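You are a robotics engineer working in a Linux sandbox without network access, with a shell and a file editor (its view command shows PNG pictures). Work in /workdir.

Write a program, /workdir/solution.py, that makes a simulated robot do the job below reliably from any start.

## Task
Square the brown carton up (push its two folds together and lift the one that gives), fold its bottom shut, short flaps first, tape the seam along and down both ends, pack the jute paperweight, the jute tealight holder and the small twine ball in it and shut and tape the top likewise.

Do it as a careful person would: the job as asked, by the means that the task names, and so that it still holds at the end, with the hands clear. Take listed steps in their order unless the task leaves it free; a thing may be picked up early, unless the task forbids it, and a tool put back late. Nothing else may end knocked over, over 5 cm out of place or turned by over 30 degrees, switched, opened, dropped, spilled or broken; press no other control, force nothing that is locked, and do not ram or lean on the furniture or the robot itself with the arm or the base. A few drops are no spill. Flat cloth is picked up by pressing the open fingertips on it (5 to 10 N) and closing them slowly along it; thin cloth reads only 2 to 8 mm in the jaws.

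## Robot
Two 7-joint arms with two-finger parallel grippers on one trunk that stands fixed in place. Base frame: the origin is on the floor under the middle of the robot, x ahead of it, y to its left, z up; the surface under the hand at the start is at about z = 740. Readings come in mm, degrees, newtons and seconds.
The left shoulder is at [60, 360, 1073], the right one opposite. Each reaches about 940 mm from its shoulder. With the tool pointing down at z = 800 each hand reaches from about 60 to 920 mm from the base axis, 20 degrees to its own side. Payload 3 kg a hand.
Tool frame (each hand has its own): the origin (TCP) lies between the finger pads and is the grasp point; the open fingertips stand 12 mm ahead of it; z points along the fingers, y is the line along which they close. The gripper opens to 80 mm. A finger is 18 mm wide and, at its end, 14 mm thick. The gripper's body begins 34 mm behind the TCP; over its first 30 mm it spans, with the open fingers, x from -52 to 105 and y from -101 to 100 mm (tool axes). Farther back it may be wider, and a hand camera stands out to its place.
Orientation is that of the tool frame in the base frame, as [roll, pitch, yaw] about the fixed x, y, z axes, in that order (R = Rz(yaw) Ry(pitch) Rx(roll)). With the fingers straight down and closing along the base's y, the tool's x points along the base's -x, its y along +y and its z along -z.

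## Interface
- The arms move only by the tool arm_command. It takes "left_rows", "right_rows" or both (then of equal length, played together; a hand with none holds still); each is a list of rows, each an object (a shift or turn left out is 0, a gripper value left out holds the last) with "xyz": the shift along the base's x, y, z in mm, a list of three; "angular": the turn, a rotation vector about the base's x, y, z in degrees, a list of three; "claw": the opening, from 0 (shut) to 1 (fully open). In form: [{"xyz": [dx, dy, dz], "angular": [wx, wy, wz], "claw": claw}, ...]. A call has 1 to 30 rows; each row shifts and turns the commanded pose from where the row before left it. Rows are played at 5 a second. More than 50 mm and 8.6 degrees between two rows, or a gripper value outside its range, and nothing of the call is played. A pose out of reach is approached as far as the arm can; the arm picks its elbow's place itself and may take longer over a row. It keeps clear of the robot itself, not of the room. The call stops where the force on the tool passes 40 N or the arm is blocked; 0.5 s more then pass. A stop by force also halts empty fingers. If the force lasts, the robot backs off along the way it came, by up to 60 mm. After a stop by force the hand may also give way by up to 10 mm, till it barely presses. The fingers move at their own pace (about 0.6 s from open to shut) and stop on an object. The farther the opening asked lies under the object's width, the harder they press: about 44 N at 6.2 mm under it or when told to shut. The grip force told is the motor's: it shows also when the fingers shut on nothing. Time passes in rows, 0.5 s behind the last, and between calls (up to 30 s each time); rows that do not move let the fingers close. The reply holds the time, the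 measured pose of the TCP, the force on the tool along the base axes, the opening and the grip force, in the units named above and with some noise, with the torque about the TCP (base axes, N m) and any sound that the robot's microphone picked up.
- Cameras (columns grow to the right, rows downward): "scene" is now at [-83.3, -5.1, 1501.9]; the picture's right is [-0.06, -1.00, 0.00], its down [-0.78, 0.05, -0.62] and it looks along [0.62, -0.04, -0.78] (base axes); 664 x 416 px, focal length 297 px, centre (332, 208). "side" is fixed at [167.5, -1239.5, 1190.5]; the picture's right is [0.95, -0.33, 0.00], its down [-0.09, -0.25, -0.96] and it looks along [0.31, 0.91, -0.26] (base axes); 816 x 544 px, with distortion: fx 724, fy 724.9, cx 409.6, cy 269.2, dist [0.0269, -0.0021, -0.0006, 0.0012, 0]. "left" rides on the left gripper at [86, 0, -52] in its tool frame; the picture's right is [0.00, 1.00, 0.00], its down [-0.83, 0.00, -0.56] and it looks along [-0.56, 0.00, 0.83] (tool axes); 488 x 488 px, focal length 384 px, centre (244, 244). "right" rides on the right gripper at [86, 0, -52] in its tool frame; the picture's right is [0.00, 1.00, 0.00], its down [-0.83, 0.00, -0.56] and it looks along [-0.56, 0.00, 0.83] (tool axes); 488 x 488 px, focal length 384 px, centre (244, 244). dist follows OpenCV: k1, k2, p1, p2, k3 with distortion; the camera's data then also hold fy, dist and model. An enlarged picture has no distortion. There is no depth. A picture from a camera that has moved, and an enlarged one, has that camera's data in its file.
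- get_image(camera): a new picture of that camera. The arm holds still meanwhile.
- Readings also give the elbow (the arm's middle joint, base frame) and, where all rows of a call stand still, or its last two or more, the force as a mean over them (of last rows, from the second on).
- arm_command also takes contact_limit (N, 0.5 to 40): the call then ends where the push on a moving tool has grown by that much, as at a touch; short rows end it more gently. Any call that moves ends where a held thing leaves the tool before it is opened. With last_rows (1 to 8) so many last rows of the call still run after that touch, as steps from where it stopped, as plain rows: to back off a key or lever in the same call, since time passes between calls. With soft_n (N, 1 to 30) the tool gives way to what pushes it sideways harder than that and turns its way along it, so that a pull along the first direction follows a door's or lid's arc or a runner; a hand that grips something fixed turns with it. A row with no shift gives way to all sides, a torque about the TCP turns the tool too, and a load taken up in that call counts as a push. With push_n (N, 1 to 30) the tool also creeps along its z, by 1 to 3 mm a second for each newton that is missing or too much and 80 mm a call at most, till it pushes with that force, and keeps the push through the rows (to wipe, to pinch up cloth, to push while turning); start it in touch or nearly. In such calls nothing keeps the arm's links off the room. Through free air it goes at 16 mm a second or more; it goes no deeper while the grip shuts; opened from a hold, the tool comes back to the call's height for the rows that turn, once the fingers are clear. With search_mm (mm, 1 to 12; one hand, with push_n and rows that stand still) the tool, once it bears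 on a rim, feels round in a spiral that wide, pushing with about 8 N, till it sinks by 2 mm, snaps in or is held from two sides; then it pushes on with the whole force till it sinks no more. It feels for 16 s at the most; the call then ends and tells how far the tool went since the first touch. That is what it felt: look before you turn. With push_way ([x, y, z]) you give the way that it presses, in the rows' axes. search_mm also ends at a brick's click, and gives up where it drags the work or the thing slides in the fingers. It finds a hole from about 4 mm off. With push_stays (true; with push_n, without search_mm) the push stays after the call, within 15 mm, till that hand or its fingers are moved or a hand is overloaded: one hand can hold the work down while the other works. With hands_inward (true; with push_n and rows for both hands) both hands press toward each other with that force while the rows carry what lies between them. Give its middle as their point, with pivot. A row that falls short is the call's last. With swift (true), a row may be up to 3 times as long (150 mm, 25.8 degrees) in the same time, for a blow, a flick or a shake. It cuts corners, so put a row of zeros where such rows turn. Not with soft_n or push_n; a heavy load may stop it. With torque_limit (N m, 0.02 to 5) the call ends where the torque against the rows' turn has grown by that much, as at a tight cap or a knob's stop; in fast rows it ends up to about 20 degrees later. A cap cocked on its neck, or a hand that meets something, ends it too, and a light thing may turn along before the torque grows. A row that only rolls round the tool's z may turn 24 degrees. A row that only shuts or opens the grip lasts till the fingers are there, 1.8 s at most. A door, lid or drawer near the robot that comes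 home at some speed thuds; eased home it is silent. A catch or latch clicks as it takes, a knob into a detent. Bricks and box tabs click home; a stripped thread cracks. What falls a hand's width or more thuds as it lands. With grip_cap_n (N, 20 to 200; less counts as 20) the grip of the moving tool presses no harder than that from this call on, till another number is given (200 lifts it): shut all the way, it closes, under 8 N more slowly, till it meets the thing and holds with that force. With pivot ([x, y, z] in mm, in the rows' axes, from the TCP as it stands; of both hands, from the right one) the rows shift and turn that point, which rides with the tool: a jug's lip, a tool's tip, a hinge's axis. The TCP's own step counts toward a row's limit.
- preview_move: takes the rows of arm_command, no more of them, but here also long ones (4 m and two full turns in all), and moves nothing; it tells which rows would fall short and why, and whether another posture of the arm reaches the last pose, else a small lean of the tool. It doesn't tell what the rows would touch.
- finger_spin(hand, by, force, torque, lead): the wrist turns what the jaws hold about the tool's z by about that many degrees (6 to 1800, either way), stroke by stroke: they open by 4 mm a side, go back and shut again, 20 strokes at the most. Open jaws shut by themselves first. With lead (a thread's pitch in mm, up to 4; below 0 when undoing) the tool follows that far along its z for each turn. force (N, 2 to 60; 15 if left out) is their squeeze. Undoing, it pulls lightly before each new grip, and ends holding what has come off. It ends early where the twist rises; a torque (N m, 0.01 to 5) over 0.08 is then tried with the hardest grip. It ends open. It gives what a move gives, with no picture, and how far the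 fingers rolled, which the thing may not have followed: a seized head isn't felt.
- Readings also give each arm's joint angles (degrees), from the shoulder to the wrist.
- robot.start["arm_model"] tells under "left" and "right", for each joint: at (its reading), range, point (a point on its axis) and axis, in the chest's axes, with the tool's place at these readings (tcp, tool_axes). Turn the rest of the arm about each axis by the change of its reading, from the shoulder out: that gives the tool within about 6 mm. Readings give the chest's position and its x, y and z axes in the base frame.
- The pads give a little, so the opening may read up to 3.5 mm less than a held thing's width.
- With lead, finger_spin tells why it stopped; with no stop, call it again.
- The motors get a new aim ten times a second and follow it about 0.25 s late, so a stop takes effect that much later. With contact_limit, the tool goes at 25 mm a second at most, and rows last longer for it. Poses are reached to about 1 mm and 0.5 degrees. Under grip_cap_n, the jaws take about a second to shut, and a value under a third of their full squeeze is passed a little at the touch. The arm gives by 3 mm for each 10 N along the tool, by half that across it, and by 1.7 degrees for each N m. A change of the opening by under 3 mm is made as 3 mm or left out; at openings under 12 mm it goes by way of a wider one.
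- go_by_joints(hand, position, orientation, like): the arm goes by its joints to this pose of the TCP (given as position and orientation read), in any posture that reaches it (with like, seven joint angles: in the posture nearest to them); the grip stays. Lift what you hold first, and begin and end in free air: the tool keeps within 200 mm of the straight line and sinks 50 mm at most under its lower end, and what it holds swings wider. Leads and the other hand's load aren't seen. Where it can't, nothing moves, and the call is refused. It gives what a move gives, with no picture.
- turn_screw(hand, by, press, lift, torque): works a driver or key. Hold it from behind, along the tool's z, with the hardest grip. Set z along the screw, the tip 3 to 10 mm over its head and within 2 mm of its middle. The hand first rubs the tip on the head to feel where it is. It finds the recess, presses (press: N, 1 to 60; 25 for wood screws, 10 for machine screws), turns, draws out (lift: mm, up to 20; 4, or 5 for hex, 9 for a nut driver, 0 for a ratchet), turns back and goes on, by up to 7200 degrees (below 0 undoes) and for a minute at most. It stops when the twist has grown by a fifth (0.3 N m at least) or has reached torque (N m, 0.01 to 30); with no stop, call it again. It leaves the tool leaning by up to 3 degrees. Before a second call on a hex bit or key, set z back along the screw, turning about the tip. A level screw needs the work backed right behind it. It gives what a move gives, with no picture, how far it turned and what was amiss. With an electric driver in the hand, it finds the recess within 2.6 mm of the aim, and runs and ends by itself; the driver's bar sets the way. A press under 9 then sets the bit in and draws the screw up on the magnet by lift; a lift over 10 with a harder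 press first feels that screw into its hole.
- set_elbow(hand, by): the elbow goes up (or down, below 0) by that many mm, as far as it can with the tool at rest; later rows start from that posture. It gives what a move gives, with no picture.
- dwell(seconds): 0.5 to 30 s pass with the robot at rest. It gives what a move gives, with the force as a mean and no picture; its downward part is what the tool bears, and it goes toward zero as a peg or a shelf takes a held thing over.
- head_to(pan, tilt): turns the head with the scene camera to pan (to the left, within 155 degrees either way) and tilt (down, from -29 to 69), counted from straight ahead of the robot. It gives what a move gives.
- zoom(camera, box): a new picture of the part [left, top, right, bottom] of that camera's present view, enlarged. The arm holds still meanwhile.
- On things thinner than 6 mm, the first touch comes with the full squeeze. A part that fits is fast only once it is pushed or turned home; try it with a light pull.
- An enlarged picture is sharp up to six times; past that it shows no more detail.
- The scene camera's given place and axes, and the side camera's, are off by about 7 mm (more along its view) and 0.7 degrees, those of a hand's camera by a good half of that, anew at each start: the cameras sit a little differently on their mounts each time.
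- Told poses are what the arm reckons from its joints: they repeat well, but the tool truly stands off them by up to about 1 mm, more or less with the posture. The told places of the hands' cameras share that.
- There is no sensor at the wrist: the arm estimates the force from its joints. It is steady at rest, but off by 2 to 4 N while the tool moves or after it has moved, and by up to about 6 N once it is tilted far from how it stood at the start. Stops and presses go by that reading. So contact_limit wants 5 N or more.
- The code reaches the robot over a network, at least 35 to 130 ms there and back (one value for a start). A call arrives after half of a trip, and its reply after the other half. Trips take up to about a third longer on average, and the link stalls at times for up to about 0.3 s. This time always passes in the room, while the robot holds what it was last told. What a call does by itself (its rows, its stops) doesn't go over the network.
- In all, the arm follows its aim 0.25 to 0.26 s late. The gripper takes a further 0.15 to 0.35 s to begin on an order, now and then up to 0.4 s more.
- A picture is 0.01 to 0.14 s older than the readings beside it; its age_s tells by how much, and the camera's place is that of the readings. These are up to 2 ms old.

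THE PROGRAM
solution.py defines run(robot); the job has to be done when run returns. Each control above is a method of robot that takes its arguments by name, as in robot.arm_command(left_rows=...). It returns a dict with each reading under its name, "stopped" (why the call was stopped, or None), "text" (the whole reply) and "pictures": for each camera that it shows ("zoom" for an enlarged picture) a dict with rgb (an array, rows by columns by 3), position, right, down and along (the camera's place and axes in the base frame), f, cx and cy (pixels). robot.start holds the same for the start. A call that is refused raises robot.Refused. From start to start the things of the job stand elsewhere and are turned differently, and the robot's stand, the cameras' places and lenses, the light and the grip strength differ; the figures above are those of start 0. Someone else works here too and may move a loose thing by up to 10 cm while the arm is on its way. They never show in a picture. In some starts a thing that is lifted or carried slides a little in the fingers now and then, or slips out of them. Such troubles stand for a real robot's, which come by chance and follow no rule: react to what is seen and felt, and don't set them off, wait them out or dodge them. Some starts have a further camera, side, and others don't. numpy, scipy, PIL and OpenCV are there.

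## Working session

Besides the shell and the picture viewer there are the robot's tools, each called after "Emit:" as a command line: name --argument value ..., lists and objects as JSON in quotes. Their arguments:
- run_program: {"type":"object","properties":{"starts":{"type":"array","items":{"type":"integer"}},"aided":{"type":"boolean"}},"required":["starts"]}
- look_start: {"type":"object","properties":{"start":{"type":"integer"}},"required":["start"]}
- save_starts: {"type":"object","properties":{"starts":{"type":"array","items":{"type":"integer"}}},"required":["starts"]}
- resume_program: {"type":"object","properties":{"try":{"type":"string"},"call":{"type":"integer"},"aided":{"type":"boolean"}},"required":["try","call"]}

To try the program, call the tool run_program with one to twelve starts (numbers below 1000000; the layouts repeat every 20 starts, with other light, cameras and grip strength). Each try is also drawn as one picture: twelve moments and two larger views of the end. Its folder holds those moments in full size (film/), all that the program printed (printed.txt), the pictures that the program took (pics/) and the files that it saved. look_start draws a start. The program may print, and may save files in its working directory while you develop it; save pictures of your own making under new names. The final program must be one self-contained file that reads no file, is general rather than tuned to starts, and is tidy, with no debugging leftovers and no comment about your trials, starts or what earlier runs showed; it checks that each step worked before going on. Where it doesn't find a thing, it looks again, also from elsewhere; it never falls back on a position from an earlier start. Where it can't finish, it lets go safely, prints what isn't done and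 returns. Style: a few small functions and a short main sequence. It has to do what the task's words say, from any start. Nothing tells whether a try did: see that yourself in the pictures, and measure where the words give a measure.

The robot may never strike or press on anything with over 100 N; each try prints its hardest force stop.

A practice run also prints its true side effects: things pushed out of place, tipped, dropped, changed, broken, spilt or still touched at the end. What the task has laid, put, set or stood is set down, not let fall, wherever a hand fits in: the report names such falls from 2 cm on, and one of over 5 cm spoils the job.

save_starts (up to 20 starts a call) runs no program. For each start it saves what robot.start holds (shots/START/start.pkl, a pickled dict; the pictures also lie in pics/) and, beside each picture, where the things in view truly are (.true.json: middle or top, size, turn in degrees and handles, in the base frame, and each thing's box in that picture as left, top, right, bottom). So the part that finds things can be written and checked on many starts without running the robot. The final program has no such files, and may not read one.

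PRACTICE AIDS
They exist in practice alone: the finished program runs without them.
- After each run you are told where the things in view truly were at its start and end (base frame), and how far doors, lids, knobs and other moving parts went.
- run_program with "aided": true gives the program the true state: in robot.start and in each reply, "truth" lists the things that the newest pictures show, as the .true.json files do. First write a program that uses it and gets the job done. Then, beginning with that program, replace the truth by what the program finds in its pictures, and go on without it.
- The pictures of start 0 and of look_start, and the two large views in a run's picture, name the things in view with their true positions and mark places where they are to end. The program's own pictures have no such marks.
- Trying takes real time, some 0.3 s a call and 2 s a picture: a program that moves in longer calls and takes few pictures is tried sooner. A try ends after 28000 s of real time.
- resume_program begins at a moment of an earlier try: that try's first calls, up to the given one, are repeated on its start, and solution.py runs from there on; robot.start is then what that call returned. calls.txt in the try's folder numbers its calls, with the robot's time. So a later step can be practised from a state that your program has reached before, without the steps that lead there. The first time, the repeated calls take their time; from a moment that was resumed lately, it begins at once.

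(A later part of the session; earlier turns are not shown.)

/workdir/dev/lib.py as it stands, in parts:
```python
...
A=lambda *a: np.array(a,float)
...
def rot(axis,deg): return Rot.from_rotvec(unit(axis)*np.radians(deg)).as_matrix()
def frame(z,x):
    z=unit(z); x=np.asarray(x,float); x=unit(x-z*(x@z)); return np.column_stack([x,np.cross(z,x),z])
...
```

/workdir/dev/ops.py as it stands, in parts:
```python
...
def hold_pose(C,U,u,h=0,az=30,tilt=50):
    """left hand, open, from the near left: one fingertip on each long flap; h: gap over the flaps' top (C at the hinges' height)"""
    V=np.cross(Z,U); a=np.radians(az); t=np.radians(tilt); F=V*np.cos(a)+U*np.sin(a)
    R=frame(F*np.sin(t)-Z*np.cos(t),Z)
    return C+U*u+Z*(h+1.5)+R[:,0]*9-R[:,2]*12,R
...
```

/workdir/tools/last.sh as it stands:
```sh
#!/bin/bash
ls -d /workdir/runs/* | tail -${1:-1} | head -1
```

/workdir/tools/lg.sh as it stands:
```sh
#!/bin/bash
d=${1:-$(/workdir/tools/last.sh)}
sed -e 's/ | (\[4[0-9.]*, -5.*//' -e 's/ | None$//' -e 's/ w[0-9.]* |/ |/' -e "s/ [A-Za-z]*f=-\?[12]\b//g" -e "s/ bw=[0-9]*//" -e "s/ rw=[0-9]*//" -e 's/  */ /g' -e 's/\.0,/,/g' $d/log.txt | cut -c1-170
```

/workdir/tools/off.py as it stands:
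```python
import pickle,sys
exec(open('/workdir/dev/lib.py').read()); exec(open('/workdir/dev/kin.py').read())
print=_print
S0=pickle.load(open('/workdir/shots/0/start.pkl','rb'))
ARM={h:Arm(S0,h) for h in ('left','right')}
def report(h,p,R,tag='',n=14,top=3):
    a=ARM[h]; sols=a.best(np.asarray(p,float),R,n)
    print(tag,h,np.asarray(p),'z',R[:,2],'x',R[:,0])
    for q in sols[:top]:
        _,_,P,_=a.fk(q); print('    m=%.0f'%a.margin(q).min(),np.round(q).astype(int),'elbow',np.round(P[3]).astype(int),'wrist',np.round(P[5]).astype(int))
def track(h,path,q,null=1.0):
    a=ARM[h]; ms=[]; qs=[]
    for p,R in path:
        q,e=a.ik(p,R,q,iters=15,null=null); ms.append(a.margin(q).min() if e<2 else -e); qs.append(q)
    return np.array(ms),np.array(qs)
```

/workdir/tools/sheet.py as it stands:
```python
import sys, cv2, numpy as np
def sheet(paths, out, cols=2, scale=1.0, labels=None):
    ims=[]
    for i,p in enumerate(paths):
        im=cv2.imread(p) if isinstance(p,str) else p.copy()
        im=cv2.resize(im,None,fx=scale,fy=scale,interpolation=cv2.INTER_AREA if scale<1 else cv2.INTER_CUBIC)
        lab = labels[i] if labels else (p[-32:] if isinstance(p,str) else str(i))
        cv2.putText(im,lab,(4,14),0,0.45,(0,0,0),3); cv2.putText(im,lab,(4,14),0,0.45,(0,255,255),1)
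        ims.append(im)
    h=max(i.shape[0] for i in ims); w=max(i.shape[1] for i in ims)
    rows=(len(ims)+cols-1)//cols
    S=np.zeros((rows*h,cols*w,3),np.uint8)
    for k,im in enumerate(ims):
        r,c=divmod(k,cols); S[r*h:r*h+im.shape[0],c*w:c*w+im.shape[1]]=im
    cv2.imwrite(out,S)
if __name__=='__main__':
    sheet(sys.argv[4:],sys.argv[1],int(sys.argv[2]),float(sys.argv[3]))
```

```bash
cd /workdir; tools/lg.sh; python3 tools/sheet.py view/a.png 2 0.7 $(ls $(tools/last.sh)/pics/*side.png | tail -5 | sed 3d); tail -3 $(tools/last.sh)/calls.txt | tr '\n' ';'
```

```text
 bbf=40 Fbf=41 lbf=88 lw=88 rbf=88 | ([453, -187, 876.0], -91, 90)
[5] squeeze t=254.5 l p[541.3 -50.6 890. ] F[-0.1 2. -1.6] | r p[ 538.3 -326.6 890.5] F[-1.4 -3. -0.6] w79.8
 bbf=40 Fbf=41 lbf=87 lw=89 rbf=87 | ([453, -187, 876.0], -90, 90)
[7] turned t=258.1 l p[514.7 -67.2 890.2] F[ 1.6 4.6 -1.9] | r p[ 444.8 -334.2 890.3] F[ 0.3 -0.7 -0.2] w79.8
 bbf=40 Fbf=36 lbf=87 lw=90 rbf=87 | ([417, -184, 876.0], -105, 90)
 bbf=40 Fbf=36 lbf=87 lw=90 rbf=87 | ([416, -184, 876.0], -104, 90)
 STOP 12 stopped in row 11 (right hand): the force on the tool passed its limit at 50 N (the readings are from after th
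[12] right holds t=270.9 l p[531.5 -1.9 975.2] F[ 0. 2.7 -1.6] | r p[ 465. -277.3 968. ] F[ 0.9 -1.1 4.3] w26.5
 bbf=41 Fbf=41 lbf=86 lw=90 rbf=86 | ([448, -197, 876.0], -102, 90)
 SHORT 14 left 14.1 3.3 [87.6, 32.5, -31.9, 101.5, 140, -4.8, 60.8]
 STOP 15 stopped in row 3 (left hand): the force on the tool passed its limit at 47 N (the readings are from after the 
[15] left holds t=277.2 l p[ 485.7 -172.5 964. ] F[-2.3 -0.1 6.2] | r p[ 464. -279.5 965. ] F[1.5 1.2 3.6] w32.0
 bbf=43 btf=3 Fbf=49 Ftf=-14 lbf=88 lw=92 rbf=89 | ([452, -213, 874.0], -117, 89)
 STOP 17 stopped in row 1 (right hand): the held thing left the tool; the commanded pose is now the measured one
[17] t=278.6 l p[ 486.5 -171.9 961.2] F[ 1. -0.6 -0.6] | r p[ 463.5 -279.9 1002.8] F[-0.7 0.9 -1.2] w31.0
 bbf=41 Fbf=41 Ftf=-8 lbf=87 lw=90 rbf=86 | ([448, -222, 892.0], -123, 90)
[21] gun t=286.7 r p[ 441.2 -583.3 772. ] F[-0.6 -1.9 1.2] w22.0
 grip [-181.8 33.3 3.1] gamma 13.3 roller [ 624.4 -616.1 921.3]
[-9, -6.6, -21.7, 155.2, 14.4, 19.5, -43.9] [89.2, 33.8, -33.9, 101.1, 141.4, -4.1, 60.1]
 grip [-182.4 33.1 3.5] gamma 13.5 roller [ 423.5 -423. 986.2]
[-8.4, 16.2, -13.8, 95.6, 2.5, 146.3, -32.0]
 grip [-181.7 33.1 3.2] gamma 13.8 roller [ 539.6 -214. 1055.8]
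[9.2, 39.3, -11.1, 51.9, 55.4, 158, 43.9]
122 292.1 s get_image;123 294.5 s arm_command;124 294.5 s get_image;
```

View /workdir/view/a.png

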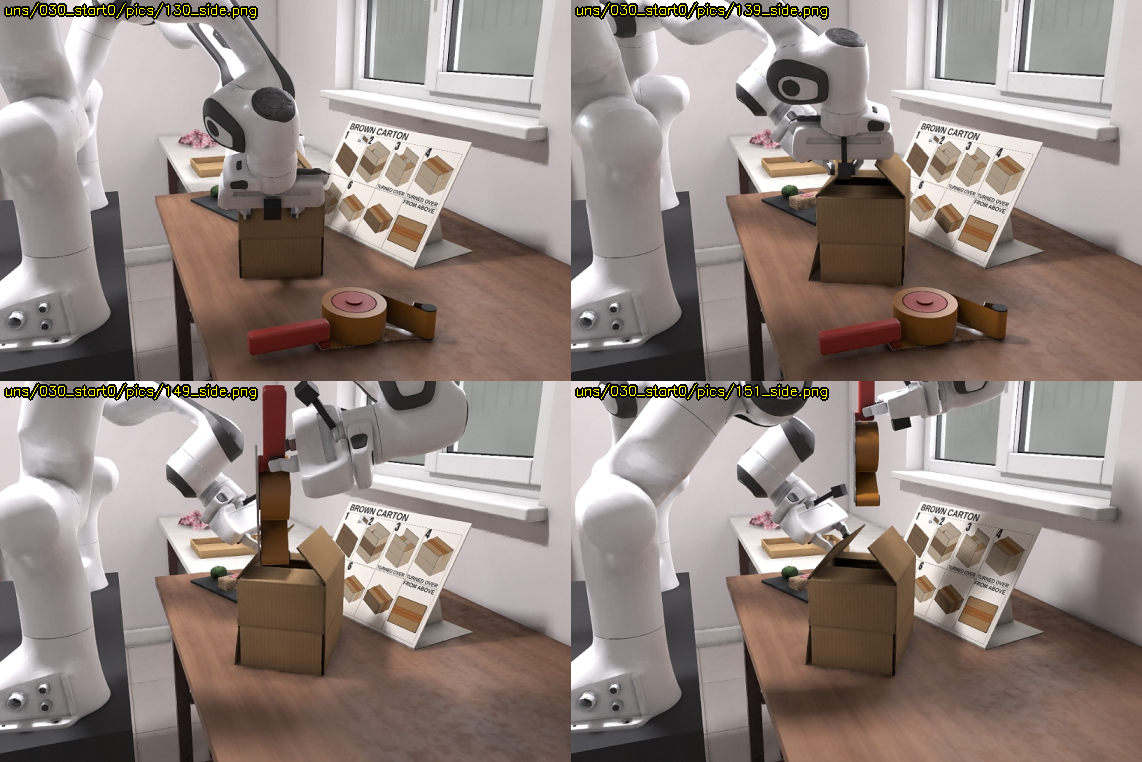

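```bash
cd /workdir
cat >> dev/ops.py <<'E'
def ends(C,U,half,h=-45,t=25):
    """both hands, open along the short walls, cameras outward"""
    t=np.radians(t); out={}
    for k,sg in (('left',-1),('right',1)):
        R=frame(-sg*U*np.sin(t)-Z*np.cos(t),sg*U); out[k]=(C+sg*U*(half+9*np.cos(t))+Z*h-R[:,2]*12,R)
    return out
E
cat > /tmp/t.py <<'E'
exec(open('/workdir/tools/off.py').read()); exec(open('/workdir/dev/ops.py').read())
print(ARM['left'].lim.T,ARM['right'].lim.T)
for C,yaw in ((A(400,-150,927),-90),(A(480,-200,927),-105),(A(480,-200,845),-90),(A(620,-250,927),-150)):
    U=rot(Z,yaw)@X
    report('left',*hold_pose(C,U,-10,0,-30,55),top=2)
p,R=hold_pose(A(480,-200,927),-Y,-10,0,-30,55); report('left',A(400,100,1080),R,top=3)
E
python3 /tmp/t.py
```

```text
[[-164.  -99. -164.    6. -164.  -33. -209.]
 [ 164.   99.  164.  174.  164.  179.  119.]] [[-164.  -99. -164.    6. -164.  -33. -209.]
 [ 164.   99.  164.  174.  164.  179.  119.]]
 left [ 396.  -142.3  942.8] z [ 0.7  0.4 -0.6] x [0.5 0.3 0.8]
    m=67 [ 44  30  30 107 -68  82 -43] elbow [ 188  177 1312] wrist [ 251 -156 1114]
    m=65 [ 92  28 -25 109 -48  66 -52] elbow [  88  143 1316] wrist [ 241 -151 1106]
 left [ 478.1 -191.5  942.8] z [ 0.8  0.2 -0.6] x [0.6 0.1 0.8]
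    m=64 [ 84  35 -26 101 -56  50 -62] elbow [ 119  123 1290] wrist [ 317 -154 1095]
    m=64 [ 43  35  24  99 -79  69 -55] elbow [ 212  169 1290] wrist [ 323 -158 1103]
 left [ 476.  -192.3  860.8] z [ 0.7  0.4 -0.6] x [0.5 0.3 0.8]
    m=51 [ 52  48  17  86 -71  77 -47] elbow [ 217  117 1226] wrist [ 326 -204 1028]
    m=51 [ 81  48 -21  88 -46  62 -56] elbow [ 134   81 1225] wrist [ 318 -200 1020]
 left [ 624.6 -242.7  942.8] z [ 0.7 -0.4 -0.6] x [ 0.5 -0.3  0.8]
    m=48 [ 37  47  10  79 -96  15 -82] elbow [ 281  176 1229] wrist [ 527  -86 1071]
    m=46 [  19   53   37   81 -109   28  -87] elbow [ 320  219 1212] wrist [ 524  -83 1066]
 left [ 400.  100. 1080.] z [ 0.7  0.4 -0.6] x [0.5 0.3 0.8]
    m=28 [-54  45 123 146 -83 103 -51] elbow [ 229  474 1329] wrist [ 246   90 1244]
    m=27 [ 91 -25 -31 147 -70  79 -56] elbow [ 104  429 1389] wrist [ 241   92 1239]
    m=25 [ 37 -23  17 149 -57  62 -63] elbow [   6  370 1395] wrist [ 234   95 1231]
```

```bash
cd /workdir && ls
```

```text
__pycache__
dev
pics
runs
shots
solution.py
start0
tools
view
```

```bash
cd /workdir && cat dev/lib.py && cat dev/ops.py && cat dev/mk.sh && cat dev/kin.py
```

```text
import numpy as np, json, cv2
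from scipy.spatial.transform import Rotation as Rot, Slerp
np.set_printoptions(precision=1, suppress=True, linewidth=200)
_print=print
def print(*a):
    with open('log.txt','a') as f: _print(*a,file=f)
A=lambda *a: np.array(a,float)
X,Y,Z=np.eye(3)
def unit(v):
    v=np.asarray(v,float); return v/np.linalg.norm(v)
def rot(axis,deg): return Rot.from_rotvec(unit(axis)*np.radians(deg)).as_matrix()
def frame(z,x):
    z=unit(z); x=np.asarray(x,float); x=unit(x-z*(x@z)); return np.column_stack([x,np.cross(z,x),z])
DOWN=frame(-Z,-X)
class Bot:
    def __init__(s,robot):
        s.r=robot; s.last=dict(robot.start); s.truth={}; s.n=0; s.cams={}
        if 'left_position' not in s.last: s.last.update(robot.dwell(seconds=0.5))
        s.cmd={h:s.pose(h) for h in ('left','right')}
        s.note(robot.start)
    def note(s,r):
        s.last={**s.last,**r}
        s.cams.update({k:v for k,v in (r.get('pictures') or {}).items() if k!='zoom'})
        for t in r.get('truth') or []: s.truth[t['name']]=t
        return r
    def call(s,name,**k):
        s.n+=1
        return s.note(getattr(s.r,name)(**k))
    def pose(s,h):
        return np.array(s.last[h+'_position'],float), Rot.from_euler('xyz',s.last[h+'_orientation'],degrees=True).as_matrix()
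    def force(s,h): return np.array(s.last[h+'_force'])
    def play(s,paths,claw={},**k):
        """paths: hand -> list of (p,R[,claw]) absolute, one a row"""
        n=max(len(v) for v in paths.values())
        for i0 in range(0,n,30):
            args={}
            for h,path in paths.items():
                p0,R0=s.cmd[h]; rows=[]
                for i in range(i0,min(n,i0+30)):
                    w=path[min(i,len(path)-1)]; p,R=w[0],w[1]
                    row={'xyz':[float(v) for v in p-p0],'angular':[float(v) for v in Rot.from_matrix(R@R0.T).as_rotvec(degrees=True)]}
                    if len(w)>2 and w[2] is not None: row['claw']=float(w[2])
                    elif h in claw: row['claw']=float(claw[h])
                    rows.append(row); p0,R0=p,R
                args[h+'_rows']=rows; s.cmd[h]=(p0,R0)
            r=s.call('arm_command',**args,**k)
            for h in paths:
                if r['stopped'] or 'push_n' in k or 'soft_n' in k or np.linalg.norm(s.pose(h)[0]-s.cmd[h][0])>3+.4*np.linalg.norm(s.force(h)):
                    if not (r['stopped'] or 'push_n' in k or 'soft_n' in k): print('   RESYNC',s.n,h,s.pose(h)[0]-s.cmd[h][0],r['text'][:200].replace('\n',' '))
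                    s.cmd[h]=s.pose(h)
            if r['stopped']:
                print('   STOP',s.n,r['stopped'][:110]); return r
        return r
    def move(s,left=None,right=None,v=40,w=7,claw={},**k):
        """each: (p,R) or list of (p,R); R None keeps"""
        goals={h:(g if isinstance(g,list) else [g]) for h,g in (('left',left),('right',right)) if g is not None}
        cur={h:s.cmd[h] for h in goals}; paths={h:[] for h in goals}
        for j in range(max(len(g) for g in goals.values())):
            seg={}; n=1
            for h,g in goals.items():
                p,R=g[min(j,len(g)-1)]; p=cur[h][0] if p is None else np.asarray(p,float); R=cur[h][1] if R is None else R
                rv=Rot.from_matrix(R@cur[h][1].T).as_rotvec()
                seg[h]=(p,R,rv); n=max(n,int(np.ceil(np.linalg.norm(p-cur[h][0])/v-1e-6)),int(np.ceil(np.degrees(np.linalg.norm(rv))/w-1e-6)))
            for h,(p,R,rv) in seg.items():
                p0,R0=cur[h]
                paths[h]+=[(p0+(p-p0)*i/n,Rot.from_rotvec(rv*i/n).as_matrix()@R0) for i in range(1,n+1)]
                cur[h]=(p,R)
        r=s.play(paths,claw,**k)
        if not r['stopped']:
            for h in goals:
                e=np.linalg.norm(s.pose(h)[0]-cur[h][0]); a=np.degrees(Rot.from_matrix(s.pose(h)[1]@cur[h][1].T).magnitude())
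                if e>6 or a>3: print('   SHORT',s.n,h,round(e,1),round(a,1),s.last[h+'_joint angles'])
        return r
    def go(s,h,p,R=None,**k): return s.move(**{h:(p,R)},**k)
    def rel(s,h,d,**k): return s.move(**{h:(s.cmd[h][0]+np.asarray(d,float),None)},**k)
    def grip(s,h,c,n=1,**k): return s.call('arm_command',**{h+'_rows':[{'claw':float(c)}]*n},**k)
    def joints(s,h,p,R,like=None):
        k={} if like is None else {'like':[float(v) for v in like]}
        r=s.call('go_by_joints',hand=h,position=[float(v) for v in p],orientation=[float(v) for v in Rot.from_matrix(R).as_euler('xyz',degrees=True)],**k)
        s.cmd[h]=s.pose(h); return r
    def pic(s,c): return s.call('get_image',camera=c)['pictures'][c]
    def zoom(s,c,box): return s.call('zoom',camera=c,box=[int(v) for v in box])['pictures']['zoom']
    def show(s,tag='',hands=('left','right')):
        print(f'[{s.n}] {tag} t={s.last["t"]}',' | '.join(f'{h[0]} p{s.pose(h)[0]} F{s.force(h)} w{s.last[h+"_gripper_width"]}' for h in hands))
    def angles(s):
        T={t['name']:t for t in s.last.get('truth') or []}
        o=' '.join(''.join(w[0] for w in n.split()[2:]).replace('f','F',1 if n.split()[2]=='front' else 0)+f'={t["now"]:.0f}' for n,t in sorted(T.items()) if 'now' in t and n.startswith('brown') and abs(t['now'])>=1)
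        c=T.get('brown carton'); g=T.get('red tape gun')
        print('     ',o,'|',c and (c['centre'],c['yaw'],c['tilt']),'|',g and (g['centre'],g['yaw'],g['tilt']))
def project(cam,P):
    d=np.asarray(P,float)-cam['position']; z=d@cam['along']
    return np.stack([cam['cx']+cam['f']*(d@cam['right'])/z,cam['cy']+cam['f']*(d@cam['down'])/z],-1)
def cam_pose(eye,target,up):
    """tool pose that puts the hand camera at eye, looking at target"""
    al=unit(np.asarray(target,float)-eye); up=np.asarray(up,float); dn=-unit(up-al*(up@al)); ri=np.cross(dn,al)
    C=np.column_stack([A(0,1,0),A(-.8274,0,-.5616),A(-.5616,0,.8274)])
    R=np.column_stack([ri,dn,al])@C.T
    R=Rot.from_matrix(R).as_matrix()
    return np.asarray(eye,float)-R@A(86,0,-52),R
TABLE=740
def wallhand(U,sg,c,roll,tau):
    """fingertips' end on a wall at c; roll 0: camera up, 90: camera to the robot, 180: camera down; tau>0 leans the hand to its camera's side"""
    t=np.radians(tau); z=sg*U*np.cos(t)-Z*np.sin(t); x=Z*np.cos(t)+sg*U*np.sin(t)
    R=rot(U,roll)@frame(z,x); return c-sg*U*9*abs(np.sin(t))-R@A(0,0,12),R
def pair(U,c,half,roll,tau):
    return dict(left=wallhand(U,1,c-U*half,roll,tau),right=wallhand(U,-1,c+U*half,roll,tau))
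def tips(b): return [b.pose(h)[0]+b.pose(h)[1]@A(0,0,12) for h in ('left','right')]
def seq(*ps): return {h:[p[h] for p in ps] for h in ('left','right')}
def still(b,n,**k):
    r=b.call('arm_command',left_rows=[{}]*n,right_rows=[{}]*n,**k)
    for h in b.cmd: b.cmd[h]=b.pose(h)
    return r
def flap_finger(C,U,sg,phi,r,a,lean=15,half=118.5,v=3):
    """closed fingertips on a short flap (sg -1 left, +1 right), folded by phi; hand tilted outward by a"""
    V=np.cross(Z,U); I=-sg*U; f=np.radians(phi); t=np.radians(a)
    d=I*np.sin(f)+Z*np.cos(f); m=-I*np.cos(f)+Z*np.sin(f)
    yt=I*np.cos(t)+Z*np.sin(t); zt=I*np.sin(t)-Z*np.cos(t)
    l=np.radians(lean); R=frame(zt*np.cos(l)-V*np.sin(l),-V)
    tip=C-I*half+d*r+m*(1.5+14*abs(yt@m)+9*abs(R[:,0]@m))+V*v
    return tip-R[:,2]*12,R
def long_finger(C,U,sg,phi,r,u=30,a=25,gap=0):
    """hand sg (-1 left: near flap, +1 right: far flap), jaws across the seam, camera outward; C at the long hinges' height"""
    V=np.cross(Z,U); I=-sg*V; f=np.radians(phi); t=np.radians(a)
    d=I*np.sin(f)+Z*np.cos(f); m=-I*np.cos(f)+Z*np.sin(f)
    R=frame(-sg*U*np.sin(t)-Z*np.cos(t),sg*U)
    tip=C-I*86+d*r+m*(1.5+14*abs(I@m))+Z*9*np.sin(t)+sg*U*u+I*gap/2
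    return tip-R[:,2]*12,R
def long_pinch(C,U,sg,phi,a=65,back=0,r=66,u=104):
    """hand sg (-1 left: near flap, +1 right: far flap) on the flap's outer corner, camera outward"""
    V=np.cross(Z,U); I=-sg*V; f=np.radians(phi); t=np.radians(a)
    d=I*np.sin(f)+Z*np.cos(f)
    R=frame(-sg*U*np.sin(t)-d*np.cos(t),sg*d-U)
    return C-I*86+d*r+sg*U*u-R[:,2]*back,R
def lerp(P,Q,n):
    rv=Rot.from_matrix(Q[1]@P[1].T).as_rotvec()
    return [(P[0]+(Q[0]-P[0])*s,Rot.from_rotvec(rv*s).as_matrix()@P[1]) for s in np.linspace(0,1,n+1)[1:]]

def straddle(C,U,h,gap,u=-35,a=20):
    t=np.radians(a); R=frame(U*np.sin(t)-Z*np.cos(t),-U)
    return C+U*u+Z*(h+9*np.sin(t))-R[:,2]*12,R,gap/80
def gun_grip(gamma,cam=1,xg=-184,zg=3):
    """TCP and tool axes in the gun's frame (origin: middle of the roller)"""
    g=np.radians(gamma); return A(xg,33,zg),frame(A(np.sin(g),0,-np.cos(g)),cam*X)
def gun_pose(C,U,u,h,beta,G,v=0):
    """hand pose that puts the roller's middle at (u,h) from C, handle beta over the way of travel (-U)"""
    t=np.radians(beta); x=U*np.cos(t)-Z*np.sin(t); y=U*np.sin(t)+Z*np.cos(t)
    Rg=np.column_stack([x,y,np.cross(x,y)])
    return C+U*u+Z*h+np.cross(Z,U)*v+Rg@G[0],Rg@G[1]
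def true_grip(b):
    g=b.truth['red tape gun']; p,R=b.pose('right'); y=R[:,1]
    x=unit(np.array(g['centre'])-np.array(g['handles'][0])-17*y); x=unit(x-y*(x@y)); Rg=np.column_stack([x,y,np.cross(x,y)])
    O=np.array(g['centre'])-Rg@A(-140.5,50,0); G=(Rg.T@(p-O),Rg.T@R)
    print('   grip',G[0],'gamma %.1f'%np.degrees(np.arctan2(G[1][0,2],-G[1][2,2])),'roller',O); return G
def look_at(b,cam,P,half=60):
    c=b.cams[cam]; u,v=project(c,P); return b.zoom(cam,[u-half*1.3,v-half,u+half*1.3,v+half])
def hold_pose(C,U,u,h=0,az=30,tilt=50):
    """left hand, open, from the near left: one fingertip on each long flap; h: gap over the flaps' top (C at the hinges' height)"""
    V=np.cross(Z,U); a=np.radians(az); t=np.radians(tilt); F=V*np.cos(a)+U*np.sin(a)
    R=frame(F*np.sin(t)-Z*np.cos(t),Z)
    return C+U*u+Z*(h+1.5)+R[:,0]*9-R[:,2]*12,R
def blade_gap(beta):
    t=np.radians(beta); return max(12.5,26.2*np.sin(t)-11.2*np.cos(t))
def ends(C,U,half,h=-45,t=25):
    """both hands, open along the short walls, cameras outward"""
    t=np.radians(t); out={}
    for k,sg in (('left',-1),('right',1)):
        R=frame(-sg*U*np.sin(t)-Z*np.cos(t),sg*U); out[k]=(C+sg*U*(half+9*np.cos(t))+Z*h-R[:,2]*12,R)
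    return out
#!/bin/bash
cd /workdir; cat dev/lib.py dev/kin.py dev/ops.py "$@" > solution.py; python3 -m py_compile solution.py
class Arm:
    def __init__(s,start,h):
        m=start['arm_model'][h]; s.h=h
        s.at=np.array(m['at']); s.lim=np.array(m['range'])
        c=np.array(start['chest position'])
        s.pt=np.array(m['point'])+c; s.ax=np.array([unit(a) for a in m['axis']])
        s.tcp=np.array(m['tcp'])+c; s.R0=Rot.from_matrix(np.array(m['tool_axes']).T).as_matrix()
        s.K=[np.array([[0,-a[2],a[1]],[a[2],0,-a[0]],[-a[1],a[0],0]]) for a in s.ax]
    def fk(s,q):
        R=np.eye(3); t=np.zeros(3); P=[];W=[]
        for i,a in enumerate(np.radians(q-s.at)):
            P.append(R@s.pt[i]+t); W.append(R@s.ax[i]); K=s.K[i]
            Ri=np.eye(3)+np.sin(a)*K+(1-np.cos(a))*K@K
            t=t+R@(s.pt[i]-Ri@s.pt[i]); R=R@Ri
        return R@s.tcp+t,R@s.R0,np.array(P),np.array(W)
    def margin(s,q): return np.minimum(q-s.lim[:,0],s.lim[:,1]-q)
    def ik(s,p,R,q,iters=60,null=1.0):
        q=np.array(q,float)
        for it in range(iters):
            p0,R0,P,W=s.fk(q)
            e=np.r_[(p-p0)/300,Rot.from_matrix(R@R0.T).as_rotvec()]
            J=np.vstack([np.cross(W,p0-P).T/300,W.T])
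            Ji=J.T@np.linalg.inv(J@J.T+1e-3*np.eye(6))
            g=np.exp(-(q-s.lim[:,0])/20)-np.exp(-(s.lim[:,1]-q)/20)
            dq=Ji@e+(null*0.3*(np.eye(7)-Ji@J)@g if it<iters-5 else 0)
            dq*=min(1,0.3/max(np.abs(dq).max(),1e-9))
            q=np.clip(q+np.degrees(dq),s.lim[:,0],s.lim[:,1])
            if np.abs(dq).max()<1e-4: break
        p0,R0,P,W=s.fk(q)
        return q,np.linalg.norm(p-p0)+5*np.degrees(Rot.from_matrix(R@R0.T).magnitude())
    def best(s,p,R,n=25,seed=0):
        rng=np.random.default_rng(seed); out=[]
        for k in range(n):
            q,e=s.ik(p,R,s.at if k==0 else rng.uniform(s.lim[:,0]*.7,s.lim[:,1]*.7))
            if e<1 and not any(np.abs(q-o).max()<25 for o in out): out.append(q)
        return sorted(out,key=lambda q:-s.margin(q).min())
```

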